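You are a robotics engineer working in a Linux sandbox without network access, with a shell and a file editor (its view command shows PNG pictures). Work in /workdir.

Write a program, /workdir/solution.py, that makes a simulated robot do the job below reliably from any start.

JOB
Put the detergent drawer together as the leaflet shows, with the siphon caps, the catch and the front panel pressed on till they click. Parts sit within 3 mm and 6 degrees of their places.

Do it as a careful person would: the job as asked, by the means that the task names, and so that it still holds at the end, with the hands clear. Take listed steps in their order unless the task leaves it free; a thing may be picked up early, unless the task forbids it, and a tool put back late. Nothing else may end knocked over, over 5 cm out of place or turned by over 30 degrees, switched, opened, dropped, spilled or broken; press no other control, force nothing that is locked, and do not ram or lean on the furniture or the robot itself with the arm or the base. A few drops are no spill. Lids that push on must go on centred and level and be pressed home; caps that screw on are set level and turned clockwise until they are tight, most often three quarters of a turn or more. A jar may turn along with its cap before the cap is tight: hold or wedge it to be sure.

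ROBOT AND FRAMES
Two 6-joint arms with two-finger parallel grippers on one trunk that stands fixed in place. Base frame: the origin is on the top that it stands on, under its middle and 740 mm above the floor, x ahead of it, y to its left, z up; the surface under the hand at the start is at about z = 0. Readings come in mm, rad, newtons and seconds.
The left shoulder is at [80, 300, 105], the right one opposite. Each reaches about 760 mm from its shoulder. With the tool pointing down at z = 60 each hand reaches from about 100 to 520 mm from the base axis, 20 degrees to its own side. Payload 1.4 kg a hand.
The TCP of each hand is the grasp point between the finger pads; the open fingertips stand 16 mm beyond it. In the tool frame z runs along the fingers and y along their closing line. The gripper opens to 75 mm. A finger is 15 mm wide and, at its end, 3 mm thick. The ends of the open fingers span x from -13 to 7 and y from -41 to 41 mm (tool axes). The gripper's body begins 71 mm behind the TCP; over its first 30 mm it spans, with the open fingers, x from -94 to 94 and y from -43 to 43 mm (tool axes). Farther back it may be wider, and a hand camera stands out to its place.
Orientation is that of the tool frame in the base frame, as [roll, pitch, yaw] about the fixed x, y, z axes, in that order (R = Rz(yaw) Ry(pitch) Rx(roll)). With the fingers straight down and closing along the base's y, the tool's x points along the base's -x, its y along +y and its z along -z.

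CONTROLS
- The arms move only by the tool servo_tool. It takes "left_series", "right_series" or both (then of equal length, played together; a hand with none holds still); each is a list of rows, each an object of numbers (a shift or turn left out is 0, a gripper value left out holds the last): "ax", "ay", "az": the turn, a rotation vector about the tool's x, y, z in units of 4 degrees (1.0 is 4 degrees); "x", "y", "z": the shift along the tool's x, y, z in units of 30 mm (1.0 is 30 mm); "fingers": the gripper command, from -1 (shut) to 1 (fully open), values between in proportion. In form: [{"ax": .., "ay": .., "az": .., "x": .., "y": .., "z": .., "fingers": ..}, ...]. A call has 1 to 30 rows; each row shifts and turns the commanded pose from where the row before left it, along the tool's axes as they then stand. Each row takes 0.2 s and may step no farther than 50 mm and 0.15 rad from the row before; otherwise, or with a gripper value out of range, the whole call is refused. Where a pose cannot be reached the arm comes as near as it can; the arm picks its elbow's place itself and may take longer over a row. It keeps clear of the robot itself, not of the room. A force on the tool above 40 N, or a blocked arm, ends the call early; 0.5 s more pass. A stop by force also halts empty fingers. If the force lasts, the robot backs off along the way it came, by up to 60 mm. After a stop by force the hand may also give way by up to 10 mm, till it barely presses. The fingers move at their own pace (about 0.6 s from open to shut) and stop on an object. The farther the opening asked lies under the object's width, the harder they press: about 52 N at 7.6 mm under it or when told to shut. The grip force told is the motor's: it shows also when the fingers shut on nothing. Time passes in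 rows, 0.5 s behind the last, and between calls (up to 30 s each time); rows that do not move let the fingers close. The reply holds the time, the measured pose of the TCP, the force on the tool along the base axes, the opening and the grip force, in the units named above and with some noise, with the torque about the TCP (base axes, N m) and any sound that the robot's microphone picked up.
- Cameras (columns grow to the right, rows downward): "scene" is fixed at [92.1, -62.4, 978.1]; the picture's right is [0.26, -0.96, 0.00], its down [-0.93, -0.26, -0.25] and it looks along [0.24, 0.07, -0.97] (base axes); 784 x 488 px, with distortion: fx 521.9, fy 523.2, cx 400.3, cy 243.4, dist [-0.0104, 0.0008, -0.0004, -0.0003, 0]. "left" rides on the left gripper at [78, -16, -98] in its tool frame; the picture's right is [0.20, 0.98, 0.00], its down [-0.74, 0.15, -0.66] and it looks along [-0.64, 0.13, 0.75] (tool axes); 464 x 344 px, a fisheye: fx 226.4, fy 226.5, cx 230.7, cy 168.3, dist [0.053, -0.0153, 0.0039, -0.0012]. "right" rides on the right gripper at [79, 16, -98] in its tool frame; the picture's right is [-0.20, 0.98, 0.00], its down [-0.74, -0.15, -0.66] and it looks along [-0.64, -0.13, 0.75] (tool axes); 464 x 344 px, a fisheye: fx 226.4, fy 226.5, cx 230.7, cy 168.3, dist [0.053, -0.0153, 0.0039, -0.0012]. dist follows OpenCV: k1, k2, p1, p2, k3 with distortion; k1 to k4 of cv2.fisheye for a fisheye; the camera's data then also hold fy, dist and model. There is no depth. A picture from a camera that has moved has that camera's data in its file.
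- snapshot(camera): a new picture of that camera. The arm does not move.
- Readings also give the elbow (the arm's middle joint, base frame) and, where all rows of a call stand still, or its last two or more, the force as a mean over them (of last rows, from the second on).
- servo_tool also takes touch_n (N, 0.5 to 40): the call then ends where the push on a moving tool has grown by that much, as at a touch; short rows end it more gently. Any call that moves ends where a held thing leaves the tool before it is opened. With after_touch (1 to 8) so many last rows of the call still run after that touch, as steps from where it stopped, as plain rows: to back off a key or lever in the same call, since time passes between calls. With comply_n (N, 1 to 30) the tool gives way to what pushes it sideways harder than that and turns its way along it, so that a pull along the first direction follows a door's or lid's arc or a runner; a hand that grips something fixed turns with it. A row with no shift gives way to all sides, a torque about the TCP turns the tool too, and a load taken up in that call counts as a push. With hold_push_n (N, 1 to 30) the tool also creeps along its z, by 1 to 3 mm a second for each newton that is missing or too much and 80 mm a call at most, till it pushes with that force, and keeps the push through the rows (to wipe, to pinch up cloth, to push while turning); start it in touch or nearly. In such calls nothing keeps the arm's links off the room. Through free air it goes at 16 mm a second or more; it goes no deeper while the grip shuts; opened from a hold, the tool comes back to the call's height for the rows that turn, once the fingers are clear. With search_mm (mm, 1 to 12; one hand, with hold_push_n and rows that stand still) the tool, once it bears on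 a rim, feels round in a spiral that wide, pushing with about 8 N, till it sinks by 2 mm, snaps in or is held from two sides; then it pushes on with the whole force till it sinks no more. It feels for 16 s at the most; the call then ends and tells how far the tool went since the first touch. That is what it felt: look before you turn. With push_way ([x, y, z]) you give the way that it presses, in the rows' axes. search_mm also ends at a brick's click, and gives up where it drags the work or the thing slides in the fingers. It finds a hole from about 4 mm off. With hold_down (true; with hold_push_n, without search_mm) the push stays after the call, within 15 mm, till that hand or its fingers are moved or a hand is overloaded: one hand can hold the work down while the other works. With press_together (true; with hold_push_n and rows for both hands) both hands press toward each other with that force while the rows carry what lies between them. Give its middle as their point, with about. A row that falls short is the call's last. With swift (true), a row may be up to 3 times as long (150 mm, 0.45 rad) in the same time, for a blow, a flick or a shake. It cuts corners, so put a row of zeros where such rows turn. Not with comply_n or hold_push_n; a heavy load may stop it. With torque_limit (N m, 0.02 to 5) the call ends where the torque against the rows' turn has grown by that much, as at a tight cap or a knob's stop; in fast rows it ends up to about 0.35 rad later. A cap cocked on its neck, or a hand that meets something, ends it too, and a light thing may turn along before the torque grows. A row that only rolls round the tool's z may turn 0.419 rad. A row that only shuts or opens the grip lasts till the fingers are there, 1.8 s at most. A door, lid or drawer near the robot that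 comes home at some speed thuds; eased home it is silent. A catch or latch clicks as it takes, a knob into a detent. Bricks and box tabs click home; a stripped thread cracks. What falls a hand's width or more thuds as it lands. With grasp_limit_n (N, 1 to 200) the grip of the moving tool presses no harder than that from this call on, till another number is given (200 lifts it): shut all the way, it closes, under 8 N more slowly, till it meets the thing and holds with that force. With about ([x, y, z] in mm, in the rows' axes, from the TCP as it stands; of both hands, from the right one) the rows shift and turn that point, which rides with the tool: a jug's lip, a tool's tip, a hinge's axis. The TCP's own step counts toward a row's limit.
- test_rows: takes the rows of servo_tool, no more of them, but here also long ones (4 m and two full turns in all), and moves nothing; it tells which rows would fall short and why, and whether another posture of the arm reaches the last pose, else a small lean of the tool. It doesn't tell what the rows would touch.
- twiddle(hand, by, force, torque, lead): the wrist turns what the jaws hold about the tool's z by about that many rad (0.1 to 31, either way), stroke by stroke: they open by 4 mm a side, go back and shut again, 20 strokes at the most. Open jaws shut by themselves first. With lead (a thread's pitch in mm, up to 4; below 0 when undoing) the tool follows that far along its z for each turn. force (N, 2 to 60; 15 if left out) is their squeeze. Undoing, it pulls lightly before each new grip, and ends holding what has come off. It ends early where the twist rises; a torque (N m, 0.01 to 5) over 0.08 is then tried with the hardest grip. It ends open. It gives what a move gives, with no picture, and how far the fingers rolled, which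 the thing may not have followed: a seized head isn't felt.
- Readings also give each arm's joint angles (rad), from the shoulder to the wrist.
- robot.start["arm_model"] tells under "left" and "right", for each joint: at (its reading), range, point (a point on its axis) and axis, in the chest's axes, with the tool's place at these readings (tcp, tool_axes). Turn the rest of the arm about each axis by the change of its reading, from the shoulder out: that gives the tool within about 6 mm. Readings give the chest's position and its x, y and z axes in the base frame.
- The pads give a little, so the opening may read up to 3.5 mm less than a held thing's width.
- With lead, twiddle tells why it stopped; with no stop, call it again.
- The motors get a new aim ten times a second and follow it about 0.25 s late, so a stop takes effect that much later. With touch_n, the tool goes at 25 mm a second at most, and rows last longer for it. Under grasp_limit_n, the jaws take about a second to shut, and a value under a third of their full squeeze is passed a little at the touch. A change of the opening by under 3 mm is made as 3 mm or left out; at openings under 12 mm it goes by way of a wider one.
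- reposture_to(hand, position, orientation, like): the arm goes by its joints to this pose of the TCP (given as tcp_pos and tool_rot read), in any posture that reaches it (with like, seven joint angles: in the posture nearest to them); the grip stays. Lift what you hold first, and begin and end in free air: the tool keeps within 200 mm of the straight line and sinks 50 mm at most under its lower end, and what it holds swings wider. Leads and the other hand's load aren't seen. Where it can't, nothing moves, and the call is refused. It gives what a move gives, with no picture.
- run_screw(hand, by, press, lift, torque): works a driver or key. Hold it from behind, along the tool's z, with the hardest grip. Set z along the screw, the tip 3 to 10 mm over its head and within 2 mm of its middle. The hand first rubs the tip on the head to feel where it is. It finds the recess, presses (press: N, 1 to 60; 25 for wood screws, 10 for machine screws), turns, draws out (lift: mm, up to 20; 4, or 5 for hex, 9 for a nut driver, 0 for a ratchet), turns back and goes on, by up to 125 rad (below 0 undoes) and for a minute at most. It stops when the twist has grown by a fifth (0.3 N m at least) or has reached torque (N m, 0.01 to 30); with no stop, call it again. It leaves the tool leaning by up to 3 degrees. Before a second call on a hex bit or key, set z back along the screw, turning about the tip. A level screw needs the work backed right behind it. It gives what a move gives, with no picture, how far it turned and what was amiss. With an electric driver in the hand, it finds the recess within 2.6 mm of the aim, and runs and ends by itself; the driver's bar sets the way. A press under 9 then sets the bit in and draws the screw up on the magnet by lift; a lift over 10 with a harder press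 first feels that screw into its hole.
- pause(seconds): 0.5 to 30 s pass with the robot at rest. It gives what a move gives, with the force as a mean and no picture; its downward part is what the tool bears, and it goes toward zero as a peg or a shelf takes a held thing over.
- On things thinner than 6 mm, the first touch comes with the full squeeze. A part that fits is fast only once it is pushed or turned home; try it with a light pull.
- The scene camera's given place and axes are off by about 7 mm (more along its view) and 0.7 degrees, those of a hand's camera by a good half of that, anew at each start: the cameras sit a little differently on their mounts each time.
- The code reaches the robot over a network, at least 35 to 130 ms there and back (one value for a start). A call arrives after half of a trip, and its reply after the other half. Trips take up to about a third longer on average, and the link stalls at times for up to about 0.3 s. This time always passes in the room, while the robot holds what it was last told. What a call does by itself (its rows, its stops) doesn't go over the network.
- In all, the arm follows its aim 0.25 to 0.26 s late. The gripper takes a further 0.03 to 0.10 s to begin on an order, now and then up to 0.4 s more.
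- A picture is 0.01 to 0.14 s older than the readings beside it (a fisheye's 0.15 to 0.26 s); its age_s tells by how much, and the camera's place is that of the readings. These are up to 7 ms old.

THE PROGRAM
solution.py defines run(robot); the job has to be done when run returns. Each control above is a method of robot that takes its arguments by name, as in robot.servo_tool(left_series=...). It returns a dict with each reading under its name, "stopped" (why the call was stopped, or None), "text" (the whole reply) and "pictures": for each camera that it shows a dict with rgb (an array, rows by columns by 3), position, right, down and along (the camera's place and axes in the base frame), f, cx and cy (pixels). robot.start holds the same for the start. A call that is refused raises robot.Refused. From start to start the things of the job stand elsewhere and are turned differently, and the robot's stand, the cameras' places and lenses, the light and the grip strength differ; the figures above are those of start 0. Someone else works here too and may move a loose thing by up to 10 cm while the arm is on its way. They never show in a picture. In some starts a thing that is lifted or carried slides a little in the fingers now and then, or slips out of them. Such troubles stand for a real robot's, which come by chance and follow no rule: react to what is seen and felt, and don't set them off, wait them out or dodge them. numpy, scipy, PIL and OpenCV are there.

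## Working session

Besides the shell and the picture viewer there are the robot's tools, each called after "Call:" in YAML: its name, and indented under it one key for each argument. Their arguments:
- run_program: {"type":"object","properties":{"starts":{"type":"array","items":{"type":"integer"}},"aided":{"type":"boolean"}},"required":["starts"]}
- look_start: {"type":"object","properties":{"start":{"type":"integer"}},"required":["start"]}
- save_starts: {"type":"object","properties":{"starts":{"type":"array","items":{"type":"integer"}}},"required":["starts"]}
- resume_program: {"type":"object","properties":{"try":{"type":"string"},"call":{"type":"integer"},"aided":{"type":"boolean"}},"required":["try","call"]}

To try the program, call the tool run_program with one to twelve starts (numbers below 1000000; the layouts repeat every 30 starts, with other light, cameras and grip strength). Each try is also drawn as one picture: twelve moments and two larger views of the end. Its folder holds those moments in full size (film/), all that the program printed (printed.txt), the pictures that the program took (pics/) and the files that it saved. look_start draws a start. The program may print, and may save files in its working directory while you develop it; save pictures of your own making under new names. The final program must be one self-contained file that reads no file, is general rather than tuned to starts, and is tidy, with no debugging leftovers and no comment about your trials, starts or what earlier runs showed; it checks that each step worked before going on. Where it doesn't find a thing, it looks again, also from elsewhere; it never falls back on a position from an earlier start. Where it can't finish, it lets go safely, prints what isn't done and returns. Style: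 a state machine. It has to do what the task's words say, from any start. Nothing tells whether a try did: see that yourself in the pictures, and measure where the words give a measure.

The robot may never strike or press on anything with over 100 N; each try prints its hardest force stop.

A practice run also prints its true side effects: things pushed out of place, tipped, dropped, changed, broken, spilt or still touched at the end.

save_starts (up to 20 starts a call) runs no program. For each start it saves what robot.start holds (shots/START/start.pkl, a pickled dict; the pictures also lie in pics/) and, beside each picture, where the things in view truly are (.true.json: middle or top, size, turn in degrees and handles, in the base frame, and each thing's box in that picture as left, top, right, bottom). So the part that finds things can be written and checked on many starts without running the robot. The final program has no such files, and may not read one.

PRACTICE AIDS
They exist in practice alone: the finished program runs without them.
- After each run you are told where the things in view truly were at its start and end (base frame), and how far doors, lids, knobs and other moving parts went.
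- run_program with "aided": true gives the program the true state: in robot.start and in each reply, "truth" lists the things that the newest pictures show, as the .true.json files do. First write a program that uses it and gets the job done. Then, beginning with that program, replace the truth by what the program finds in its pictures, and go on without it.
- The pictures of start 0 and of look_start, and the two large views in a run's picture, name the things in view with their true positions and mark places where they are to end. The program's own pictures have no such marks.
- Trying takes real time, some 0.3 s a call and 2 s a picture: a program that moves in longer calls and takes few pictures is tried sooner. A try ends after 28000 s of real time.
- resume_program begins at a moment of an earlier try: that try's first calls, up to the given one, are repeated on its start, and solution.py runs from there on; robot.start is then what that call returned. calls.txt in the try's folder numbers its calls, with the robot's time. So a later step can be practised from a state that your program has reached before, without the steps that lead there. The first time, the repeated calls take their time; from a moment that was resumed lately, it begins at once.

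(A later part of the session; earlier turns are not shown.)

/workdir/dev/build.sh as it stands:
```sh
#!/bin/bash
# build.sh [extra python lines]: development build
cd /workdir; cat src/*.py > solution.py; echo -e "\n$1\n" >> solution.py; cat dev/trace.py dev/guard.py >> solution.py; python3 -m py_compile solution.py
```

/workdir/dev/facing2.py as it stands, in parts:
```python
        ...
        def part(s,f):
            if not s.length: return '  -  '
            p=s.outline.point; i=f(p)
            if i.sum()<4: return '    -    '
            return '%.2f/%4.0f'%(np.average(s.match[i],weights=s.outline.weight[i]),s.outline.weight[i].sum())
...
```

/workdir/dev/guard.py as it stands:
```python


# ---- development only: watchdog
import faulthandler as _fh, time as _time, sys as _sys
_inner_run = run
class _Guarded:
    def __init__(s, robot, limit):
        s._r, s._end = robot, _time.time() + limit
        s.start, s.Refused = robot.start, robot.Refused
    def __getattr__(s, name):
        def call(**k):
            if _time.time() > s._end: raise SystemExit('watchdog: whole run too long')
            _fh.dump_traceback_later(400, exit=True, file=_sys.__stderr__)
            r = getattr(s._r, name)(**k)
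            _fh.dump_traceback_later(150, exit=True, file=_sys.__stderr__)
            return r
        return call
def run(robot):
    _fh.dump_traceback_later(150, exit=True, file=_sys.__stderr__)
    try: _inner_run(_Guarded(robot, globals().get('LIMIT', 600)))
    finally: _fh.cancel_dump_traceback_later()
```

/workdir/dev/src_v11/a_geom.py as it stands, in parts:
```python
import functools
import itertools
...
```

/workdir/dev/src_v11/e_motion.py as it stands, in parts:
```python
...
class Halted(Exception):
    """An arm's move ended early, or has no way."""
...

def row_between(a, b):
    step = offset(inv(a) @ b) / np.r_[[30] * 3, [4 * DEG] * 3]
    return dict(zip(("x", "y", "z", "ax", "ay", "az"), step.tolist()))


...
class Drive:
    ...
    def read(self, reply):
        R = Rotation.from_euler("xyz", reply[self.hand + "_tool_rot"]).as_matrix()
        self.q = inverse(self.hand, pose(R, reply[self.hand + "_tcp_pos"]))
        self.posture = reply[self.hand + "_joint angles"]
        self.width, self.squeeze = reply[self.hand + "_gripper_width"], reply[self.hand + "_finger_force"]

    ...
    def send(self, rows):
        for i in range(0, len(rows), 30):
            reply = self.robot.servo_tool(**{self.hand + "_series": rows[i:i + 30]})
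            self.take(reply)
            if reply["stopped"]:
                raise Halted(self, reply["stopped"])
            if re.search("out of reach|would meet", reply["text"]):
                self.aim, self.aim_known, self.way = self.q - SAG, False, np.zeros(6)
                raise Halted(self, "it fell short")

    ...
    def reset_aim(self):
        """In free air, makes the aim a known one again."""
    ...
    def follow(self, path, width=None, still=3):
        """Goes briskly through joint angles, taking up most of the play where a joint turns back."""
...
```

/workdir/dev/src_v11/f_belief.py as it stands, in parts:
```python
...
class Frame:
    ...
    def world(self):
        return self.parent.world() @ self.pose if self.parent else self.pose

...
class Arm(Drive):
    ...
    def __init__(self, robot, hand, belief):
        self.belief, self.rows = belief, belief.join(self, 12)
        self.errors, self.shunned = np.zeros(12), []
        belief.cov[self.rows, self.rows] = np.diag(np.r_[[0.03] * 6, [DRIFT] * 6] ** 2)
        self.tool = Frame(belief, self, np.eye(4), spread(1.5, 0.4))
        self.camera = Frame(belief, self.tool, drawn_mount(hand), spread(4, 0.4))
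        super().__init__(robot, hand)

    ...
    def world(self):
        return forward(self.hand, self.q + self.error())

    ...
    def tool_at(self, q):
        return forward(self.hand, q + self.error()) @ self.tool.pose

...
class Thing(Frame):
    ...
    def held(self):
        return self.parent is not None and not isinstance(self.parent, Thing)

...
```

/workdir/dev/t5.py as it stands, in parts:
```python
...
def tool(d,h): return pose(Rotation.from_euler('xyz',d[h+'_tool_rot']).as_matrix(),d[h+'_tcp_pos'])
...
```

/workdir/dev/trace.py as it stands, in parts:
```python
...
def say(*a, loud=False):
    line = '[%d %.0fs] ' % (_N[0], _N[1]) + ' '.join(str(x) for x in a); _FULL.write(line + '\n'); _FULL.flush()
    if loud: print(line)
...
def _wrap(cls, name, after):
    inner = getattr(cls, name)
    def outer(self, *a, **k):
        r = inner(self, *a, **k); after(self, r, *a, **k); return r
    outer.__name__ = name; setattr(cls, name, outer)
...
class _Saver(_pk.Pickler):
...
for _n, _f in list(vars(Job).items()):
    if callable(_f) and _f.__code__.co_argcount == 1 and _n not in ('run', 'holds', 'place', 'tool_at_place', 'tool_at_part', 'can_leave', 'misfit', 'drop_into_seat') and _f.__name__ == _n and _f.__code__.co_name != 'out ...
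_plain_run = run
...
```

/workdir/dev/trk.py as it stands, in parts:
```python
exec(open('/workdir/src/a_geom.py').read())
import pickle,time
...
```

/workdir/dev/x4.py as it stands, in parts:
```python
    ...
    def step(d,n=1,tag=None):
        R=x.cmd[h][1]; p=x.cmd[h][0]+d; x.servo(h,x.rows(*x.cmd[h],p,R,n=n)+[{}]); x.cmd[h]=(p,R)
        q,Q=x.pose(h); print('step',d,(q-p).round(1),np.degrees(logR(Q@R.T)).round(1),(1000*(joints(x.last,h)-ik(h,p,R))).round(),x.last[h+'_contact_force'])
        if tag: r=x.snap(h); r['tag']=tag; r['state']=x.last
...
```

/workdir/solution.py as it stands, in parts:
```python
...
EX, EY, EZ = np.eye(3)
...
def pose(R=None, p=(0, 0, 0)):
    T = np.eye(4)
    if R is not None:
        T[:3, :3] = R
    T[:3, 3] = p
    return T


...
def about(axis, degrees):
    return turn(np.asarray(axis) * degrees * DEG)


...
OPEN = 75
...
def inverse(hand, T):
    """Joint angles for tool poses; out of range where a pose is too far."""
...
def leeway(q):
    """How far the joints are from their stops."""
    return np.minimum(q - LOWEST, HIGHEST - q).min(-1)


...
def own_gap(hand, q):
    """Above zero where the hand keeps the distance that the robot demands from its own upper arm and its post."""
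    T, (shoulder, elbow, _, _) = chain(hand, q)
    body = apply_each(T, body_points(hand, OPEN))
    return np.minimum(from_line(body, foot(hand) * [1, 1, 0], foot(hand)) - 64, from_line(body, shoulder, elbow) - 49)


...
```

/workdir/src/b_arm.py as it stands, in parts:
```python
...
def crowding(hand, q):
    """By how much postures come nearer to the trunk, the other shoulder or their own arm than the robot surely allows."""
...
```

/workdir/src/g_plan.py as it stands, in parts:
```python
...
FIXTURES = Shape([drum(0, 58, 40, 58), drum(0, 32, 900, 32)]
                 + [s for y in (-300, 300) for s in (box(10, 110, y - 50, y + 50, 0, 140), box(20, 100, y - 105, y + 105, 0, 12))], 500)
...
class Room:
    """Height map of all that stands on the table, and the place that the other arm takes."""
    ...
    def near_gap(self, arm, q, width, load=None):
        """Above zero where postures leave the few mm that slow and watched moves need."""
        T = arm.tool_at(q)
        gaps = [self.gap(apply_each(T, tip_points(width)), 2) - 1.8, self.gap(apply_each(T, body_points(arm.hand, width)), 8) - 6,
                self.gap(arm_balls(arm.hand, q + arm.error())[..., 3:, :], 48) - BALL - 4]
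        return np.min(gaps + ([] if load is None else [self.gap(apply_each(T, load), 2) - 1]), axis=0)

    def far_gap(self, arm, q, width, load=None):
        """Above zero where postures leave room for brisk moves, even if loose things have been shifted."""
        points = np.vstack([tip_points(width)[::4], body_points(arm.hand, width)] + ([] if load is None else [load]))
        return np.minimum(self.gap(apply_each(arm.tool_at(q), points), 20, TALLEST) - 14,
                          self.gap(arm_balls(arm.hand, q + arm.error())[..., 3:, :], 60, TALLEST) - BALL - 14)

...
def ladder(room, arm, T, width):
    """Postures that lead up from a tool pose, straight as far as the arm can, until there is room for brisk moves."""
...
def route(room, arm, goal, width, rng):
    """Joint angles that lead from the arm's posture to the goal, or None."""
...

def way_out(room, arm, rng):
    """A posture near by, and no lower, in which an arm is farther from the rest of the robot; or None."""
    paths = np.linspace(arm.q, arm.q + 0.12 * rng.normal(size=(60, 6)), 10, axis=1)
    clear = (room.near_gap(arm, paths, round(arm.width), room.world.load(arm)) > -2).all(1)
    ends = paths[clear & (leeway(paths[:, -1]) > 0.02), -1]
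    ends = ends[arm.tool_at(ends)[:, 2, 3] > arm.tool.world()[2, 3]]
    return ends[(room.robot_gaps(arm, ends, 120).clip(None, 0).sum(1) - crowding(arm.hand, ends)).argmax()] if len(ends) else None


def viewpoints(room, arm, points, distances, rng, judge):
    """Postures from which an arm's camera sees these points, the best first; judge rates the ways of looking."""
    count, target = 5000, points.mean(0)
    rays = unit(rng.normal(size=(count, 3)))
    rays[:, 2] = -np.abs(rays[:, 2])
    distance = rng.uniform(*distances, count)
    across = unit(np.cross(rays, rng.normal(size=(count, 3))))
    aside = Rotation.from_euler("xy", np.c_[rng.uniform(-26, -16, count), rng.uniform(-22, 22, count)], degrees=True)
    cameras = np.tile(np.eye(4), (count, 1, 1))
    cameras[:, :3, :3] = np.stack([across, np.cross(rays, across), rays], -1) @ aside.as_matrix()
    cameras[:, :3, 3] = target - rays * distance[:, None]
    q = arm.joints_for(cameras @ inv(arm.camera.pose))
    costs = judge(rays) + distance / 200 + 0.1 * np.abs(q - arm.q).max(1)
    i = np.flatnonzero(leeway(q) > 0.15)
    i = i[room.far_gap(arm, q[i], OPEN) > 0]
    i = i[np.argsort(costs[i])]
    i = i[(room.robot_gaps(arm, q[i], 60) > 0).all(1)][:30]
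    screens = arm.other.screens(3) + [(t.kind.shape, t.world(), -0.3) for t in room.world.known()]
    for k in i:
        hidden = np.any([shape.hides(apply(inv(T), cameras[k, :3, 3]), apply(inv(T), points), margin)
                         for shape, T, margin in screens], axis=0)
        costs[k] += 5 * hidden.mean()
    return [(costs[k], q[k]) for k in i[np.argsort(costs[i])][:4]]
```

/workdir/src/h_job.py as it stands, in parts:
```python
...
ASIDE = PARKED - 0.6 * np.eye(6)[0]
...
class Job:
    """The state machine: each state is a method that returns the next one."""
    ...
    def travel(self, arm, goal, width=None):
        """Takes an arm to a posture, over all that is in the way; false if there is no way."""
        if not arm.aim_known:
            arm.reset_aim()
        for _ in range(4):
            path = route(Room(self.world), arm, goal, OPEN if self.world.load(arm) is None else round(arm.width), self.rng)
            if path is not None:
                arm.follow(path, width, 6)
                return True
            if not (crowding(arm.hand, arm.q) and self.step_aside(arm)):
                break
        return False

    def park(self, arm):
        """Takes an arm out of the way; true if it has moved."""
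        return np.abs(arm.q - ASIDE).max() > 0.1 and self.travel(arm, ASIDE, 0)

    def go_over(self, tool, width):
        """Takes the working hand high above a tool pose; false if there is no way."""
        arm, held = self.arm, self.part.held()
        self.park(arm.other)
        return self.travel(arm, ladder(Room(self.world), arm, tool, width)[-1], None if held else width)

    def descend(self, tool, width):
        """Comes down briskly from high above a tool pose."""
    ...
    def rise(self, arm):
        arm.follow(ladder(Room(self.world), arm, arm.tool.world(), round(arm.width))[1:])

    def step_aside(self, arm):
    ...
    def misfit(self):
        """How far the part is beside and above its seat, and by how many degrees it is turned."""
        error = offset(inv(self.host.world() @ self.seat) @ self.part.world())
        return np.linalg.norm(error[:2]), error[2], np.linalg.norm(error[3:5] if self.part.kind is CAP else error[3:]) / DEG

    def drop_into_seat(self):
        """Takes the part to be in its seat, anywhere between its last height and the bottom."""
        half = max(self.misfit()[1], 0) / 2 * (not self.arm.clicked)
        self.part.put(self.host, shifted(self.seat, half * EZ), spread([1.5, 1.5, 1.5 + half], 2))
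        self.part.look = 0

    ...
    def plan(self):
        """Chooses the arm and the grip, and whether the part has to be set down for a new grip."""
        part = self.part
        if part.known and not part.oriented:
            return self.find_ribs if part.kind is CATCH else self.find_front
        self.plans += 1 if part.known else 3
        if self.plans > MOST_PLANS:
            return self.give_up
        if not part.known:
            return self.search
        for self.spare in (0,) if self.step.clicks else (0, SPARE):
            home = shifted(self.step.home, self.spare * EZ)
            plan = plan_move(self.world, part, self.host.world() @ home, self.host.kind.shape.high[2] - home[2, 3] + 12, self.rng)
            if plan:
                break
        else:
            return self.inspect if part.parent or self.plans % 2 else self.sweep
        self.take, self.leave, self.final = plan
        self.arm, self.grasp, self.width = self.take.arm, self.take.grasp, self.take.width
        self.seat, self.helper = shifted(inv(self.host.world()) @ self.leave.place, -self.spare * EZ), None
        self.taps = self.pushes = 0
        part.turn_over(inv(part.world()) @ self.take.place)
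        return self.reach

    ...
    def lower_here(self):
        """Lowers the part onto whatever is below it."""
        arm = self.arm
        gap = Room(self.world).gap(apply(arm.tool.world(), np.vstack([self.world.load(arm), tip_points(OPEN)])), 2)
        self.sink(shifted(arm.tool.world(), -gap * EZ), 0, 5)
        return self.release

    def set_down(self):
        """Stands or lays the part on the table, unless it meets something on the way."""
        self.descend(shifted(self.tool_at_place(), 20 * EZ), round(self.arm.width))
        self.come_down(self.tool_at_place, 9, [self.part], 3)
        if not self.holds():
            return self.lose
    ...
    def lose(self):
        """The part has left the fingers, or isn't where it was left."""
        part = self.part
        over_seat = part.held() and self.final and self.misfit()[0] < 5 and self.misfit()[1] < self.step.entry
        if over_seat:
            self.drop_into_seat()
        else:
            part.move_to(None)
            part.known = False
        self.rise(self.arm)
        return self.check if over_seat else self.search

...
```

```bash
cd /workdir; cp dev/src_v11/h_job.py src/h_job.py; python3 - <<'E'
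def sub(f,a,b):
    s=open(f).read(); assert s.count(a)==1,(f,a,s.count(a)); open(f,'w').write(s.replace(a,b))
s=open('src/g_plan.py').read(); i=s.index('def way_out'); j=s.index('def viewpoints')
open('src/g_plan.py','w').write(s[:i]+'''def way_back(room, arm):
    """Postures that lead back along an arm's trail, as far as that is free now."""
    def steps(corners):
        return np.vstack([np.linspace(a, b, int(np.abs(b - a).max() / 0.05) + 1, False) for a, b in zip(corners, corners[1:])])

    trail = steps(arm.trail)
    joined = max(np.linalg.norm(trail - arm.q, axis=1).argmin() - 1, 0)
    way = np.vstack([steps([arm.q, trail[joined]])[1:], trail[joined::-1]])
    width, load, places = round(arm.width), room.world.load(arm), arm.tool_at(way)[:, :2, 3]
    close = np.linalg.norm(places - arm.tool.world()[:2, 3], axis=1) < 35
    return way[np.logical_and.accumulate(np.where(close, room.near_gap(arm, way, width, load), room.far_gap(arm, way, width, load)) > 0)]


'''+s[j:])
sub('src/e_motion.py','''def row_between''','''class FellShort(Halted):
    """The robot has kept an arm from its aim."""


def row_between''')
sub('src/e_motion.py','''raise Halted(self, "it fell short")''','''raise FellShort(self, "it fell short")''')
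sub('src/f_belief.py','''self.errors, self.shunned = np.zeros(12), []''','''self.errors, self.shunned, self.trail = np.zeros(12), [], []''')
sub('src/h_job.py','''        """Takes an arm to a posture, over all that is in the way; false if there is no way."""
        if not arm.aim_known:
            arm.reset_aim()
        path = route(Room(self.world), arm, goal, OPEN if self.world.load(arm) is None else round(arm.width), self.rng)
        if path is not None:
            arm.follow(path, width, 6)
        return path is not None
''','''        """Takes an arm to a posture, over all that is in the way; false if there is no way."""
        if not arm.aim_known:
            arm.reset_aim()
        crowded = crowding(arm.hand, arm.q) > 0
        path = route(Room(self.world), arm, goal, OPEN if self.world.load(arm) is None else round(arm.width), self.rng)
        if path is None:
            return crowded and self.retreat(arm) and self.travel(arm, goal, width)
        arm.trail = (arm.trail if crowded else []) + [arm.q] + path
        try:
            arm.follow(path, width, 6)
        except FellShort:
            self.retreat(arm)
            return False
        return True

    def retreat(self, arm):
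        """Takes an arm back by the way it came, toward where it last was well clear of the robot; true if it has moved."""
        way = way_back(Room(self.world, FIXTURES), arm) if arm.trail else []
        if len(way):
            arm.follow(way)
            arm.trail = []
        return len(way) > 0
''')
sub('src/h_job.py','''        arm.follow(ladder(Room(self.world), arm, arm.tool.world(), round(arm.width))[1:])
''','''        """Draws a hand up. If the other arm is in the way, that makes room; if the robot's body is, the arm backs out."""
        try:
            arm.follow(ladder(Room(self.world), arm, arm.tool.world(), round(arm.width))[1:])
        except FellShort:
            if arm is self.arm and self.park(arm.other):
                self.rise(arm)
            elif not self.retreat(arm):
                raise
''')
sub('src/h_job.py','''    def drop_into_seat(self):''','''    def in_seat(self):
        """Whether the part in the hand has entered its seat."""
        return self.part.held() and self.final and self.misfit()[0] < 5 and self.misfit()[1] < self.step.entry

    def drop_into_seat(self):''')
sub('src/h_job.py','''        part = self.part
        over_seat = part.held() and self.final and self.misfit()[0] < 5 and self.misfit()[1] < self.step.entry
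        if over_seat:
''','''        part, seated = self.part, self.in_seat()
        if seated:
''')
sub('src/h_job.py','''return self.check if over_seat else self.search''','''return self.check if seated else self.search''')
sub('src/h_job.py','''                return self.release
            self.taps += 2
            return self.start_over
        if arm.squeeze''','''                return self.release
            if self.interrupted == self.start_over:
                self.final = self.in_seat()
                return self.release if self.final else self.lower_here
            self.taps += 2
            return self.start_over
        if arm.squeeze''')
E
sed -i "s/'can_leave', 'misfit',/'can_leave', 'in_seat', 'misfit',/" dev/trace.py
cat >> dev/trace.py <<'E'
_wrap(Job, 'retreat', lambda J, r, arm: say('  RETREAT', arm.hand, r, loud='COUNT' not in globals()))
E
cat > dev/stress.py <<'E'


_Saver.dump=lambda s,o: None
def _stress(J):
    W=J.world; rng=np.random.default_rng(SEED); res=[]
    for k in range(COUNT):
        arm=W.arms[k%2]; h=arm.hand; J.arm=arm; J.part=None
        while True:
            Rm = about(EZ, rng.uniform(0, 360)) @ about(EY, 180 + rng.uniform(0, 60)) @ about(EZ, rng.uniform(0, 360))
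            T = pose(Rm, (rng.uniform(-60, 200), rng.uniform(-330, 330), rng.uniform(110, 300)))
            q = inverse(h, T)
            if leeway(q) < 0.04 or crowding(h,q) < 55: continue
            P = q.copy(); P[0] = np.clip(q[0], -0.6, 0.6)
            if own_gap(h,P)<30 or (Room(W,FIXTURES).far_gap(arm,np.linspace(P,q,30),OPEN)<0).any(): continue
            if J.travel(arm,P,OPEN): break
        arm.trail=[arm.q,q]; hit=False; n=0
        try: arm.follow([q])
        except Halted: hit=True
        at=arm.q.round(2)
        for n in range(12):
            try:
                J.rise(arm)
                if J.park(arm) or np.abs(arm.q-ASIDE).max()<0.1: break
            except Halted as e: pass
        res.append('%s%d'%('h'*hit,n))
        if n>2: say('hard',h,n,at,loud=True)
        if n>=11: break
    say('halts',*res,loud=True)
Job.next_step=_stress
E
dev/build.sh "LIMIT=3600\nOVERLAYS=True"; python3 dev/smoke.py 3 | tail -3; dev/build.sh "LIMIT=3600\nOVERLAYS=False\nSEED=np.random.randint(9999);COUNT=40"; cat dev/stress.py >> solution.py
```

```text
[59 0s]   NO ROUTE right
[215 0s] finish second cap cpu 25
[218 0s] plans/taps panel:3/3 catch:1/0 gate:1/0 basket:1/0 bleach:1/0 softener:1/0 first:2/0 second:2/0
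```

Call:
run_program:
  starts: [350,351]
  aided: true

```text
start 350: the program ran to its end; ended at 179 s after 69 calls; force stops 0; side effects: none; picture: runs/057_start350/film.png
truly, at the start (base frame, mm): detergent drawer middle [328.0, 93.0, 23.0], turned -66.0 degrees; softener cup middle [579.0, -204.0, 28.0], turned 14.0 degrees; bleach cup middle [523.0, 253.0, 28.0], turned 37.0 degrees; tablet basket middle [411.0, 438.0, 28.0], turned 103.0 degrees; liquid gate middle [398.0, -210.0, 37.0], turned -90.0 degrees; siphon cap middle [295.0, -172.0, 34.0], turned -119.0 degrees; siphon cap middle [343.0, -74.0, 34.0], turned -85.0 degrees; release catch middle [508.0, -14.0, 10.0], turned -152.0 degrees; drawer front panel middle [346.0, 279.0, 15.0], turned 3.0 degrees; detergent drawer leaflet middle [695.0, 182.0, 133.0], turned -96.0 degrees
truly, at the end (base frame, mm): detergent drawer middle [328.0, 93.0, 23.0], turned -66.0 degrees; softener cup middle [579.0, -204.0, 28.0], turned 14.0 degrees; bleach cup middle [523.0, 253.0, 28.0], turned 37.0 degrees; tablet basket middle [411.0, 438.0, 28.0], turned 103.0 degrees; liquid gate middle [398.0, -210.0, 37.0], turned -90.0 degrees; siphon cap middle [295.0, -172.0, 34.0], turned -119.0 degrees; siphon cap middle [343.0, -74.0, 34.0], turned -85.0 degrees; release catch middle [508.0, -14.0, 10.0], turned -152.0 degrees; drawer front panel middle [346.0, 279.0, 15.0], turned 3.0 degrees
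[68 179s] hard right 11 [ 1.76  0.27  1.45  0.69  1.3  -0.54]
[68 179s] halts h0 0 h0 0 h0 11
not done: panel
not done: catch
not done: gate
not done: basket
not done: bleach cup
not done: softener cup
not done: first cap
not done: second cap
[68 179s] plans/taps

start 351: the program ran to its end; ended at 594 s after 182 calls; force stops 0; side effects: none; picture: runs/057_start351/film.png
truly, at the start (base frame, mm): detergent drawer middle [326.0, -11.0, 23.0], turned -94.0 degrees; softener cup middle [183.0, -337.0, 28.0], turned 96.0 degrees; bleach cup middle [552.0, -164.0, 28.0], turned -77.0 degrees; tablet basket middle [511.0, 28.0, 28.0], turned -163.0 degrees; liquid gate middle [398.0, -310.0, 37.0], turned -90.0 degrees; siphon cap middle [302.0, -204.0, 14.0], turned 86.0 degrees; siphon cap middle [462.0, -214.0, 34.0], turned -64.0 degrees; release catch middle [355.0, -129.0, 10.0], turned -147.0 degrees; drawer front panel middle [276.0, 206.0, 15.0], turned -90.0 degrees; detergent drawer leaflet middle [710.0, 9.0, 133.0], turned -88.0 degrees
truly, at the end (base frame, mm): detergent drawer middle [326.0, -11.0, 23.0], turned -94.0 degrees; softener cup middle [183.0, -337.0, 28.0], turned 96.0 degrees; bleach cup middle [552.0, -164.0, 28.0], turned -77.0 degrees; tablet basket middle [511.0, 28.0, 28.0], turned -163.0 degrees; liquid gate middle [398.0, -310.0, 37.0], turned -90.0 degrees; siphon cap middle [302.0, -204.0, 14.0], turned 86.0 degrees; siphon cap middle [462.0, -214.0, 34.0], turned -64.0 degrees; release catch middle [355.0, -129.0, 10.0], turned -147.0 degrees; drawer front panel middle [276.0, 206.0, 15.0], turned -90.0 degrees
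[111 385s] hard left 5 [1.72 0.03 1.51 1.37 1.8  1.9 ]
[181 594s] hard left 11 [ 1.65  0.2   1.55  0.8   1.34 -0.75]
[181 594s] halts 0 h0 h0 0 h0 h0 0 0 h0 0 0 h0 h0 h0 h5 h0 h0 0 h0 0 0 0 11
not done: panel
not done: catch
not done: gate
not done: basket
not done: bleach cup
not done: softener cup
not done: first cap
not done: second cap
[181 594s] plans/taps
```

```bash
cd /workdir; tail -32 runs/057_start350/trace.txt | sed -E 's/F \[[^]]*\]//; s/out of reach, approached as far as the arm can//' | cut -c1-190 | head -14; echo; grep -A14 "^\[97 " runs/057_start351/trace.txt | sed -E 's/F \[[^]]*\]//; s/out of reach, approached as far as the arm can//' | cut -c1-190; echo;  grep -A12 "^\[168 " runs/057_start351/trace.txt | sed -E 's/F \[[^]]*\]//; s/out of reach, approached as far as the arm can//' | cut -c1-190 | head -14
```

```text
[42 148s]     servo l 22 rows [270.2, 446.7, 391.8]  w 0.0 45.7 
[43 153s]     servo r 23 rows [436.4, -12.4, 175.5]  w 75.0 0.2 
[44 157s]     servo r 16 rows [-53.8, 159.4, 177.9]  w 75.0 0.1 
[45 160s]     servo r 19 rows [-55.0, 162.1, 290.9]  w 75.0 0.1  right hand : row 13 (row 13: the arm would meet the other arm; short by 4.0 mm and 0.0 rad)
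[46 161s]     servo r 30 rows [-55.0, 161.0, 290.4]  w 75.0 0.0  right hand : row 1 (row 1: the arm would meet the other arm; short by 7.0 mm and 0.017 rad)
[47 162s]     servo r 16 rows [-55.4, 163.1, 288.5]  w 75.0 0.1  right hand : row 2 (row 2: the arm would meet the other arm; short by 35.0 mm and 0.07 rad)
[48 163s]     servo r 30 rows [-55.4, 162.4, 288.3]  w 75.0 0.0  right hand : row 1 (row 1: the arm would meet the other arm; short by 7.0 mm and 0.017 rad)
[49 164s]     servo r 16 rows [-56.2, 165.6, 286.5]  w 75.0 0.1  right hand : row 2 (row 2: the arm would meet the other arm; short by 36.0 mm and 0.07 rad)
[50 165s]     servo r 30 rows [-56.2, 165.6, 286.5]  w 75.0 0.0  right hand : row 1 (row 1: the arm would meet the other arm; short by 6.0 mm and 0.017 rad)
[51 166s]     servo r 16 rows [-56.5, 166.7, 286.6]  w 75.0 0.2  right hand : row 2 (row 2: the arm would meet the other arm; short by 33.0 mm and 0.07 rad)
[52 166s]     servo r 30 rows [-56.5, 166.4, 286.5]  w 75.0 0.1  right hand : row 1 (row 1: the arm would meet the other arm; short by 7.0 mm and 0.017 rad)
[53 167s]     servo r 17 rows [-56.6, 166.4, 286.6]  w 75.0 0.0  right hand : row 1 (row 1: the arm would meet the other arm; short by 10.0 mm and 0.017 rad)
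[54 168s]     servo r 30 rows [-56.7, 166.4, 286.6]  w 75.0 0.1  right hand : row 1 (row 1: the arm would meet the other arm; short by 7.0 mm and 0.017 rad)
[55 169s]     servo r 17 rows [-56.7, 166.4, 286.6]  w 75.0 0.1  right hand : row 1 (row 1: the arm would meet the other arm; short by 10.0 mm and 0.017 rad)

[97 362s]     servo l 13 rows [6.2, -37.5, 199.6]  w 74.7 0.1  left hand : row 10 (row 10: the arm would meet the robot's body; short by 42.0 mm and 0.122 rad)
[98 364s]     servo l 17 rows [7.4, -32.6, 224.6]  w 74.7 0.2  left hand : row 5 (row 5: the arm would meet the robot's body; short by 11.0 mm and 0.035 rad)
[99 364s]     servo l 28 rows [7.6, -31.6, 224.9]  w 74.7 0.0  left hand : row 1 (row 1: the arm would meet the robot's body; short by 4.0 mm and 0.017 rad)
[100 366s]     servo l 17 rows [7.5, -31.4, 233.4]  w 74.7 0.0  left hand : row 3 (row 3: the arm would meet the robot's body; short by 20.0 mm and 0.052 rad)
[101 367s]     servo l 28 rows [7.5, -31.2, 233.5]  w 74.7 0.1  left hand : row 1 (row 1: the arm would meet the robot's body; short by 5.0 mm and 0.017 rad)
[102 367s]     servo l 17 rows [7.5, -31.3, 233.6]  w 74.7 0.1  left hand : row 1 (row 1: the arm would meet the robot's body; short by 7.0 mm and 0.017 rad)
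[103 368s]     servo l 29 rows [7.4, -31.3, 233.7]  w 74.7 0.1  left hand : row 1 (row 1: the arm would meet the robot's body; short by 5.0 mm and 0.017 rad)
[104 369s]     servo l 17 rows [7.4, -31.3, 233.8]  w 74.7 0.0  left hand : row 1 (row 1: the arm would meet the robot's body; short by 7.0 mm and 0.017 rad)
[105 370s]     servo l 29 rows [7.4, -31.4, 233.9]  w 74.7 0.2  left hand : row 1 (row 1: the arm would meet the robot's body; short by 5.0 mm and 0.017 rad)
[106 371s]     servo l 17 rows [7.4, -31.3, 233.8]  w 74.7 0.1  left hand : row 1 (row 1: the arm would meet the robot's body; short by 7.0 mm and 0.017 rad)
[107 371s]     servo l 29 rows [7.4, -31.3, 233.9]  w 74.7 0.1  left hand : row 1 (row 1: the arm would meet the robot's body; short by 5.0 mm and 0.017 rad)
[108 372s]     servo l 17 rows [7.4, -31.3, 234.0]  w 74.7 0.1  left hand : row 1 (row 1: the arm would meet the robot's body; short by 7.0 mm and 0.017 rad)
[109 379s]     servo l 29 rows [344.9, 107.6, 193.3]  w 74.7 0.1 
[109 379s]   RETREAT left True
[110 379s]     repos l 0 rows [344.7, 107.2, 193.2]  w 74.7 0.2 

[168 583s]     servo l 18 rows [18.6, -134.3, 256.3]  w 74.4 0.1  left hand : row 1 (row 1: the arm would meet the other arm; short by 5.0 mm and 0.017 rad)
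[169 584s]     servo l 30 rows [18.6, -134.2, 256.3]  w 74.4 0.1  left hand : row 1 (row 1: the arm would meet the other arm; short by 6.0 mm and 0.017 rad)
[170 585s]     servo l 18 rows [18.6, -134.2, 256.3]  w 74.4 0.1  left hand : row 1 (row 1: the arm would meet the other arm; short by 5.0 mm and 0.017 rad)
[171 586s]     servo l 30 rows [18.6, -134.2, 256.3]  w 74.4 0.0  left hand : row 1 (row 1: the arm would meet the other arm; short by 6.0 mm and 0.017 rad)
[172 586s]     servo l 18 rows [18.6, -134.2, 256.3]  w 74.4 0.0  left hand : row 1 (row 1: the arm would meet the other arm; short by 5.0 mm and 0.017 rad)
[173 587s]     servo l 30 rows [18.6, -134.2, 256.3]  w 74.4 0.0  left hand : row 1 (row 1: the arm would meet the other arm; short by 5.0 mm and 0.017 rad)
[174 588s]     servo l 18 rows [18.6, -134.2, 256.3]  w 74.4 0.0  left hand : row 1 (row 1: the arm would meet the other arm; short by 5.0 mm and 0.017 rad)
[175 589s]     servo l 30 rows [18.5, -134.2, 256.4]  w 74.4 0.1  left hand : row 1 (row 1: the arm would meet the other arm; short by 6.0 mm and 0.017 rad)
[176 590s]     servo l 18 rows [18.5, -134.2, 256.4]  w 74.4 0.2  left hand : row 1 (row 1: the arm would meet the other arm; short by 5.0 mm and 0.017 rad)
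[177 590s]     servo l 30 rows [18.5, -134.2, 256.4]  w 74.4 0.2  left hand : row 1 (row 1: the arm would meet the other arm; short by 6.0 mm and 0.017 rad)
[178 591s]     servo l 18 rows [18.6, -134.2, 256.4]  w 74.4 0.3  left hand : row 1 (row 1: the arm would meet the other arm; short by 5.0 mm and 0.017 rad)
[179 592s]     servo l 30 rows [18.6, -134.2, 256.4]  w 74.4 0.0  left hand : row 1 (row 1: the arm would meet the other arm; short by 6.0 mm and 0.017 rad)
[180 593s]     servo l 18 rows [18.6, -134.2, 256.4]  w 74.4 0.0  left hand : row 1 (row 1: the arm would meet the other arm; short by 5.0 mm and 0.017 rad)
```

```bash
cd /workdir; python3 - <<'E'
def sub(f,a,b):
    s=open(f).read(); assert s.count(a)==1,(f,a,s.count(a)); open(f,'w').write(s.replace(a,b))
s=open('src/g_plan.py').read(); i=s.index('def way_back'); j=s.index('def viewpoints')
open('src/g_plan.py','w').write(s[:i]+'''def way_back(room, arm, rng):
    """Postures that lead, by a random sidestep, back along an arm's trail as far as that is free now."""
    def steps(*corners):
        return np.vstack([np.linspace(a, b, int(np.abs(b - a).max() / 0.06) + 1, False) for a, b in zip(corners, corners[1:])])

    trail, sidestep = steps(*arm.trail), 0.04 * rng.normal(size=6)
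    joined = max(np.linalg.norm(trail - arm.q, axis=1).argmin() - 2, 0)
    way = np.vstack([steps(arm.q, trail[joined]), trail[joined::-1]])
    way += sidestep * 0.9 ** np.arange(len(way))[:, None]
    width, load = round(arm.width), room.world.load(arm)
    close = np.linalg.norm(arm.tool_at(way)[:, :2, 3] - arm.tool.world()[:2, 3], axis=1) < 35
    free = np.where(close, room.near_gap(arm, way, width, load), room.far_gap(arm, way, width, load)) > 0
    stepped = room.near_gap(arm, np.linspace(arm.q, way[0], 8), width, load) > 0
    return way[np.logical_and.accumulate(free) & stepped.all()]


'''+s[j:])
sub('src/h_job.py','''        """Takes an arm back by the way it came, toward where it last was well clear of the robot; true if it has moved."""
        way = way_back(Room(self.world, FIXTURES), arm) if arm.trail else []
        if len(way):
            arm.follow(way)
            arm.trail = []
        return len(way) > 0
''','''        """Takes an arm back by the way it came, toward where it last was well clear of the robot; false if it can't."""
        room = Room(self.world, FIXTURES)
        for _ in range(20 if arm.trail else 0):
            way = way_back(room, arm, self.rng)
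            if len(way) > 3:
                with contextlib.suppress(FellShort):
                    arm.follow(way)
                    arm.trail = []
                    return True
        return False
''')
sub('src/a_geom.py','import functools','import contextlib\nimport functools')
E
head -12 src/a_geom.py; dev/build.sh "LIMIT=3600\nOVERLAYS=False\nSEED=np.random.randint(9999);COUNT=60"; cat dev/stress.py >> solution.py
```

```text
import contextlib
import functools
import itertools
import re

import cv2
import numpy as np
from scipy.spatial import ConvexHull, cKDTree
from scipy.spatial.transform import Rotation

# ---------------------------------------------------------------- geometry
```

Call:
run_program:
  starts: [350,351]
  aided: true

```text
start 350: the program ran to its end; ended at 1360 s after 437 calls; force stops 0; side effects: none; picture: runs/058_start350/film.png
truly, at the start (base frame, mm): detergent drawer middle [328.0, 93.0, 23.0], turned -66.0 degrees; softener cup middle [579.0, -204.0, 28.0], turned 14.0 degrees; bleach cup middle [523.0, 253.0, 28.0], turned 37.0 degrees; tablet basket middle [411.0, 438.0, 28.0], turned 103.0 degrees; liquid gate middle [398.0, -210.0, 37.0], turned -90.0 degrees; siphon cap middle [295.0, -172.0, 34.0], turned -119.0 degrees; siphon cap middle [343.0, -74.0, 34.0], turned -85.0 degrees; release catch middle [508.0, -14.0, 10.0], turned -152.0 degrees; drawer front panel middle [346.0, 279.0, 15.0], turned 3.0 degrees; detergent drawer leaflet middle [695.0, 182.0, 133.0], turned -96.0 degrees
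truly, at the end (base frame, mm): detergent drawer middle [328.0, 93.0, 23.0], turned -66.0 degrees; softener cup middle [579.0, -204.0, 28.0], turned 14.0 degrees; bleach cup middle [523.0, 253.0, 28.0], turned 37.0 degrees; tablet basket middle [411.0, 438.0, 28.0], turned 103.0 degrees; liquid gate middle [398.0, -210.0, 37.0], turned -90.0 degrees; siphon cap middle [295.0, -172.0, 34.0], turned -119.0 degrees; siphon cap middle [343.0, -74.0, 34.0], turned -85.0 degrees; release catch middle [508.0, -14.0, 10.0], turned -152.0 degrees; drawer front panel middle [346.0, 279.0, 15.0], turned 3.0 degrees
[151 438s]   NO ROUTE right
[434 1360s] halts h0 0 0 h0 0 0 h0 h0 h0 0 h0 0 h0 0 0 0 h0 h1 h0 0 h0 h0 h0 h0 h0 h0 h0 h0 h0 h0 h0 h0 h0 h0 h0 h0 h0 h0 0 h0 h0 h0 h0 0 h0 0 h0 0 0 h0 0 0 h1 h0 h0 h0 0 h0 0 0
not done: panel
not done: catch
not done: gate
not done: basket
not done: bleach cup
not done: softener cup
not done: first cap
not done: second cap
[434 1360s] plans/taps

start 351: the program ran to its end; ended at 1332 s after 394 calls; force stops 0; side effects: none; picture: runs/058_start351/film.png
truly, at the start (base frame, mm): detergent drawer middle [326.0, -11.0, 23.0], turned -94.0 degrees; softener cup middle [183.0, -337.0, 28.0], turned 96.0 degrees; bleach cup middle [552.0, -164.0, 28.0], turned -77.0 degrees; tablet basket middle [511.0, 28.0, 28.0], turned -163.0 degrees; liquid gate middle [398.0, -310.0, 37.0], turned -90.0 degrees; siphon cap middle [302.0, -204.0, 14.0], turned 86.0 degrees; siphon cap middle [462.0, -214.0, 34.0], turned -64.0 degrees; release catch middle [355.0, -129.0, 10.0], turned -147.0 degrees; drawer front panel middle [276.0, 206.0, 15.0], turned -90.0 degrees; detergent drawer leaflet middle [710.0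, 9.0, 133.0], turned -88.0 degrees
truly, at the end (base frame, mm): detergent drawer middle [326.0, -11.0, 23.0], turned -94.0 degrees; softener cup middle [183.0, -337.0, 28.0], turned 96.0 degrees; bleach cup middle [552.0, -164.0, 28.0], turned -77.0 degrees; tablet basket middle [511.0, 28.0, 28.0], turned -163.0 degrees; liquid gate middle [398.0, -310.0, 37.0], turned -90.0 degrees; siphon cap middle [302.0, -204.0, 14.0], turned 86.0 degrees; siphon cap middle [462.0, -214.0, 34.0], turned -64.0 degrees; release catch middle [355.0, -129.0, 10.0], turned -147.0 degrees; drawer front panel middle [276.0, 206.0, 15.0], turned -90.0 degrees
[393 1332s] halts h0 0 h0 0 0 h0 h0 h0 h0 h0 h0 h0 h0 h0 h0 h0 h0 h0 0 h0 h0 h0 h0 h0 h0 0 h0 h0 0 h0 0 h0 h0 0 0 0 h0 h0 h0 h0 0 h0 h0 h0 0 0 h0 0 0 h0 0 h0 h0 h0 h0 h0 h0 h0 h0 h0
not done: panel
not done: catch
not done: gate
not done: basket
not done: bleach cup
not done: softener cup
not done: first cap
not done: second cap
[393 1332s] plans/taps
```

```bash
cd /workdir; cp -r src dev/src_v12; dev/build.sh "LIMIT=3600\nOVERLAYS=True"
```

```text
(no output)
```

Call:
run_program:
  starts: [350,353,330,300,360,198]
  aided: true

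```text
start 350: the program ran to its end; ended at 650 s after 352 calls; force stops 0; side effects: none; picture: runs/059_start350/film.png
truly, at the start (base frame, mm): detergent drawer middle [328.0, 93.0, 23.0], turned -66.0 degrees; softener cup middle [579.0, -204.0, 28.0], turned 14.0 degrees; bleach cup middle [523.0, 253.0, 28.0], turned 37.0 degrees; tablet basket middle [411.0, 438.0, 28.0], turned 103.0 degrees; liquid gate middle [398.0, -210.0, 37.0], turned -90.0 degrees; siphon cap middle [295.0, -172.0, 34.0], turned -119.0 degrees; siphon cap middle [343.0, -74.0, 34.0], turned -85.0 degrees; release catch middle [508.0, -14.0, 10.0], turned -152.0 degrees; drawer front panel middle [346.0, 279.0, 15.0], turned 3.0 degrees; detergent drawer leaflet middle [695.0, 182.0, 133.0], turned -96.0 degrees
truly, at the end (base frame, mm): detergent drawer middle [326.0, 96.0, 23.0], turned -65.0 degrees; softener cup middle [286.0, 37.0, 32.0], turned 114.0 degrees; bleach cup middle [365.0, 73.0, 32.0], turned -65.0 degrees; tablet basket middle [244.0, 91.0, 32.0], turned 115.0 degrees; liquid gate middle [373.0, 150.0, 35.0], turned -65.0 degrees; siphon cap middle [286.0, 37.0, 43.0], turned -95.0 degrees; siphon cap middle [365.0, 73.0, 43.0], turned -62.0 degrees; release catch middle [425.0, 101.0, 48.0], turned -66.0 degrees; drawer front panel middle [212.0, 44.0, 36.0], turned -65.0 degrees
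halted: right arm: stopped in row 3 (right hand): the arm was blocked; the commanded pose is now the measured one
[157 307s] recover catch cpu 37
[348 635s] finish second cap cpu 64
[351 650s] plans/taps panel:3/3 catch:2/0 gate:1/0 basket:1/0 bleach:1/0 softener:1/0 first:1/0 second:1/0

start 353: the program ran to its end; ended at 708 s after 386 calls; force stops 0; side effects: none; picture: runs/059_start353/film.png
truly, at the start (base frame, mm): detergent drawer middle [347.0, 10.0, 23.0], turned -62.0 degrees; softener cup middle [547.0, -257.0, 28.0], turned 106.0 degrees; bleach cup middle [459.0, 240.0, 28.0], turned -151.0 degrees; tablet basket middle [109.0, 165.0, 28.0], turned 156.0 degrees; liquid gate middle [398.0, -310.0, 37.0], turned -90.0 degrees; siphon cap middle [231.0, -171.0, 14.0], turned 35.0 degrees; siphon cap middle [462.0, -230.0, 34.0], turned -90.0 degrees; release catch middle [470.0, -145.0, 14.0], turned -63.0 degrees; drawer front panel middle [313.0, 256.0, 36.0], turned -85.0 degrees; detergent drawer leaflet middle [633.0, 20.0, 133.0], turned -95.0 degrees
truly, at the end (base frame, mm): detergent drawer middle [347.0, 13.0, 23.0], turned -60.0 degrees; softener cup middle [311.0, -49.0, 32.0], turned -60.0 degrees; bleach cup middle [388.0, -4.0, 32.0], turned 120.0 degrees; tablet basket middle [265.0, 1.0, 32.0], turned 120.0 degrees; liquid gate middle [388.0, 72.0, 35.0], turned 119.0 degrees; siphon cap middle [388.0, -4.0, 43.0], turned 79.0 degrees; siphon cap middle [311.0, -49.0, 43.0], turned -108.0 degrees; release catch middle [444.0, 28.0, 48.0], turned -59.0 degrees; drawer front panel middle [238.0, -50.0, 36.0], turned -60.0 degrees
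[383 696s] finish second cap cpu 91
[385 708s] plans/taps panel:1/3 catch:1/1 gate:1/0 basket:1/0 bleach:1/0 softener:1/0 first:3/0 second:3/0

start 330: the program ran to its end; ended at 728 s after 425 calls; force stops 0; side effects: none; picture: runs/059_start330/film.png
truly, at the start (base frame, mm): detergent drawer middle [278.0, 41.0, 23.0], turned -73.0 degrees; softener cup middle [57.0, -114.0, 28.0], turned -145.0 degrees; bleach cup middle [472.0, -24.0, 28.0], turned -19.0 degrees; tablet basket middle [310.0, 374.0, 28.0], turned 64.0 degrees; liquid gate middle [348.0, -260.0, 37.0], turned -90.0 degrees; siphon cap middle [241.0, -213.0, 34.0], turned -108.0 degrees; siphon cap middle [347.0, -171.0, 14.0], turned -56.0 degrees; release catch middle [316.0, -101.0, 14.0], turned -91.0 degrees; drawer front panel middle [234.0, 243.0, 15.0], turned 159.0 degrees; detergent drawer leaflet middle [654.0, 38.0, 133.0], turned -93.0 degrees
truly, at the end (base frame, mm): detergent drawer middle [278.0, 42.0, 23.0], turned -72.0 degrees; softener cup middle [230.0, -11.0, 32.0], turned -72.0 degrees; bleach cup middle [315.0, 16.0, 32.0], turned -72.0 degrees; tablet basket middle [196.0, 47.0, 32.0], turned -72.0 degrees; liquid gate middle [330.0, 89.0, 35.0], turned -72.0 degrees; siphon cap middle [230.0, -11.0, 43.0], turned 49.0 degrees; siphon cap middle [315.0, 16.0, 43.0], turned 76.0 degrees; release catch middle [377.0, 36.0, 48.0], turned -72.0 degrees; drawer front panel middle [159.0, 3.0, 36.0], turned -72.0 degrees
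halted: left arm: it fell short
[15 47s] recover panel cpu 15
[16 49s] inspect panel cpu 15
[422 717s] finish second cap cpu 77
[424 728s] plans/taps panel:4/3 catch:1/0 gate:1/0 basket:1/1 bleach:1/1 softener:1/0 first:2/0 second:1/1

start 300: the program ran to its end; ended at 695 s after 389 calls; force stops 0; side effects: none; picture: runs/059_start300/film.png
truly, at the start (base frame, mm): detergent drawer middle [278.0, 41.0, 23.0], turned -73.0 degrees; softener cup middle [57.0, -114.0, 28.0], turned -145.0 degrees; bleach cup middle [472.0, -24.0, 28.0], turned -19.0 degrees; tablet basket middle [310.0, 374.0, 28.0], turned 64.0 degrees; liquid gate middle [348.0, -260.0, 37.0], turned -90.0 degrees; siphon cap middle [241.0, -213.0, 34.0], turned -108.0 degrees; siphon cap middle [347.0, -171.0, 14.0], turned -56.0 degrees; release catch middle [316.0, -101.0, 14.0], turned -91.0 degrees; drawer front panel middle [234.0, 243.0, 15.0], turned 159.0 degrees; detergent drawer leaflet middle [654.0, 38.0, 133.0], turned -93.0 degrees
truly, at the end (base frame, mm): detergent drawer middle [283.0, 35.0, 23.0], turned -74.0 degrees; softener cup middle [233.0, -16.0, 32.0], turned -74.0 degrees; bleach cup middle [319.0, 8.0, 32.0], turned -74.0 degrees; tablet basket middle [202.0, 43.0, 32.0], turned -75.0 degrees; liquid gate middle [338.0, 81.0, 35.0], turned -75.0 degrees; siphon cap middle [233.0, -16.0, 43.0], turned 47.0 degrees; siphon cap middle [319.0, 8.0, 43.0], turned -26.0 degrees; release catch middle [382.0, 25.0, 48.0], turned -75.0 degrees; drawer front panel middle [162.0, 1.0, 36.0], turned -74.0 degrees
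halted: left arm: it fell short
[15 46s] recover panel cpu 13
[16 48s] inspect panel cpu 13
[19 53s]   NO ROUTE left
[386 684s] finish second cap cpu 72
[388 695s] plans/taps panel:5/3 catch:1/0 gate:1/0 basket:1/0 bleach:1/0 softener:1/0 first:3/0 second:1/0

start 360: the program ran to its end; ended at 705 s after 396 calls; force stops 0; side effects: none; picture: runs/059_start360/film.png
truly, at the start (base frame, mm): detergent drawer middle [278.0, 41.0, 23.0], turned -73.0 degrees; softener cup middle [57.0, -114.0, 28.0], turned -145.0 degrees; bleach cup middle [472.0, -24.0, 28.0], turned -19.0 degrees; tablet basket middle [310.0, 374.0, 28.0], turned 64.0 degrees; liquid gate middle [348.0, -260.0, 37.0], turned -90.0 degrees; siphon cap middle [241.0, -213.0, 34.0], turned -108.0 degrees; siphon cap middle [347.0, -171.0, 14.0], turned -56.0 degrees; release catch middle [316.0, -101.0, 14.0], turned -91.0 degrees; drawer front panel middle [234.0, 243.0, 15.0], turned 159.0 degrees; detergent drawer leaflet middle [654.0, 38.0, 133.0], turned -93.0 degrees
truly, at the end (base frame, mm): detergent drawer middle [280.0, 45.0, 23.0], turned -73.0 degrees; softener cup middle [232.0, -7.0, 32.0], turned -73.0 degrees; bleach cup middle [316.0, 18.0, 32.0], turned 107.0 degrees; tablet basket middle [198.0, 51.0, 32.0], turned -73.0 degrees; liquid gate middle [333.0, 92.0, 35.0], turned -73.0 degrees; siphon cap middle [232.0, -7.0, 43.0], turned 51.0 degrees; siphon cap middle [316.0, 18.0, 43.0], turned -27.0 degrees; release catch middle [379.0, 38.0, 48.0], turned -74.0 degrees; drawer front panel middle [160.0, 8.0, 36.0], turned -73.0 degrees
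halted: left arm: it fell short
[15 47s] recover panel cpu 14
[16 49s] inspect panel cpu 14
[146 264s] push catch cpu 34
[393 694s] finish second cap cpu 78
[395 705s] plans/taps panel:4/3 catch:1/0 gate:1/0 basket:1/0 bleach:1/0 softener:1/0 first:2/0 second:1/0

start 198: the program ran to its end; ended at 639 s after 357 calls; force stops 0; side effects: none; picture: runs/059_start198/film.png
truly, at the start (base frame, mm): detergent drawer middle [357.0, -29.0, 23.0], turned 85.0 degrees; softener cup middle [259.0, -187.0, 28.0], turned 93.0 degrees; bleach cup middle [397.0, 202.0, 28.0], turned -66.0 degrees; tablet basket middle [428.0, 321.0, 28.0], turned 84.0 degrees; liquid gate middle [398.0, -310.0, 37.0], turned -90.0 degrees; siphon cap middle [203.0, -297.0, 34.0], turned -90.0 degrees; siphon cap middle [339.0, -173.0, 34.0], turned -107.0 degrees; release catch middle [414.0, -139.0, 14.0], turned -103.0 degrees; drawer front panel middle [200.0, 181.0, 15.0], turned 110.0 degrees; detergent drawer leaflet middle [714.0, 128.0, 133.0], turned -90.0 degrees
truly, at the end (base frame, mm): detergent drawer middle [351.0, -28.0, 23.0], turned 86.0 degrees; softener cup middle [414.0, 3.0, 32.0], turned 86.0 degrees; bleach cup middle [327.0, 10.0, 32.0], turned -94.0 degrees; tablet basket middle [425.0, -63.0, 32.0], turned 86.0 degrees; liquid gate middle [284.0, -53.0, 35.0], turned 86.0 degrees; siphon cap middle [327.0, 10.0, 43.0], turned 134.0 degrees; siphon cap middle [414.0, 3.0, 43.0], turned 144.0 degrees; release catch middle [262.0, 15.0, 48.0], turned -92.0 degrees; drawer front panel middle [476.0, -37.0, 36.0], turned 86.0 degrees
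[354 629s] finish second cap cpu 67
[356 639s] plans/taps panel:4/3 catch:1/0 gate:1/0 basket:1/1 bleach:1/0 softener:1/0 first:1/0 second:1/0
```

```bash
cd /workdir; cat src/*.py > solution.py; cp solution.py dev/final_060.py; python3 -m py_compile solution.py; python3 -m pyflakes solution.py 2>&1 | head; ls runs | sed 's/.*start//' | sort -n | uniq | awk '$1>353 && $1<1000' | tr '\n' ' '; cat dev/measure.py; cat dev/catchend.py
```

```text
python3.13: No module named pyflakes
360 """measure.py: reads lines 'start: drawer x y z t; soft ...' (nine things in the tool's order) from stdin"""
import sys,numpy as np
names=['soft','bleach','basket','gate','capA','capB','catch','panel']
homes={'soft':(36.5,-61.5,32),'bleach':(36.5,26.7,32),'basket':(-29.5,-76.5,32),'gate':(-29.5,65.3,35),'catch':(36.45,92.2,48),'panel':(0,-125.9,36)}
for l in sys.stdin:
    if not l.strip(): continue
    s,r=l.split(':'); v=np.array([[float(x) for x in p.split()] for p in r.split(';')])
    a=np.radians(v[0,3]); R=np.array([[np.cos(a),-np.sin(a)],[np.sin(a),np.cos(a)]])
    out=[];worst=0;wt=0
    for n,p in zip(names,v[1:]):
        loc=np.r_[R.T@(p[:2]-v[0,:2]),p[2]]
        if n.startswith('cap'):
            e=min(np.linalg.norm(np.r_[p[:2]-c[:2],p[2]-43]) for c in v[1:3]); t=0
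        else:
            e=np.linalg.norm(loc-homes[n]); t=(p[3]-v[0,3]+(180 if n=='panel' else 90))%(360 if n=='panel' else 180)-(180 if n=='panel' else 90)
        out.append('%s %.1f/%d'%(n,e,t)); worst=max(worst,e); wt=max(wt,abs(t))
    print(s,'worst %.1f mm %d deg |'%(worst,wt),' '.join(out))
"""catchend.py batch 'start x y; ...': crops of the seated catch from late hand pictures"""
from cam import *
import glob,sys
ims=[]
for item in sys.argv[2].split(';'):
    s,x,y=map(int,item.split()); d=glob.glob('/workdir/runs/%s_start%d'%(sys.argv[1],s))[0]
    js=sorted(glob.glob(d+'/pics/*t.json')); rows=[]; P=np.array([x,y,61.])
    for j in js[int(len(js)*0.55):]:
        cam=json.load(open(j)); r=np.array(cam['position'])-P; dist=np.linalg.norm(r)
        if -r@np.array(cam['along'])/dist>0.75 and dist<260: rows.append((r[2]/dist**2,j,cam))
    rows.sort(key=lambda r:-r[0]); got=[]
    for _,j,cam in rows[:40]:
        cam['rgb']=cv2.imread(j[:-4]+'png'); im=warp(cam,P+[40,40,0],[0,-1,0],[-1,0,0],80,80,0.5)
        b,g,r=im.astype(float).transpose(2,0,1); m=(r>1.35*g)&(g>1.35*b)&(r>60)
        if m.sum()>1500:
            cy,cx=np.argwhere(m).mean(0); im=warp(cam,P+[40-cy*.5+25,40-cx*.5+25,0],[0,-1,0],[-1,0,0],50,50,0.3125)
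            got.append((cv2.Laplacian(cv2.GaussianBlur(im[50:110,50:110,2],(0,0),2).astype(np.float32),-1).std()*(m.sum()>2000),im))
    got=[g[1] for g in got[:6:3]]; got+=[np.zeros((160,160,3),np.uint8)]*(2-len(got))
    im=np.hstack(got); cv2.putText(im,str(s),(2,18),0,.6,(0,0,255),2); ims.append(im)
ims+=[ims[0]*0]*(-len(ims)%4)
cv2.imwrite('/workdir/view/a.png',np.vstack([np.hstack(ims[i:i+4]) for i in range(0,len(ims),4)]))
```

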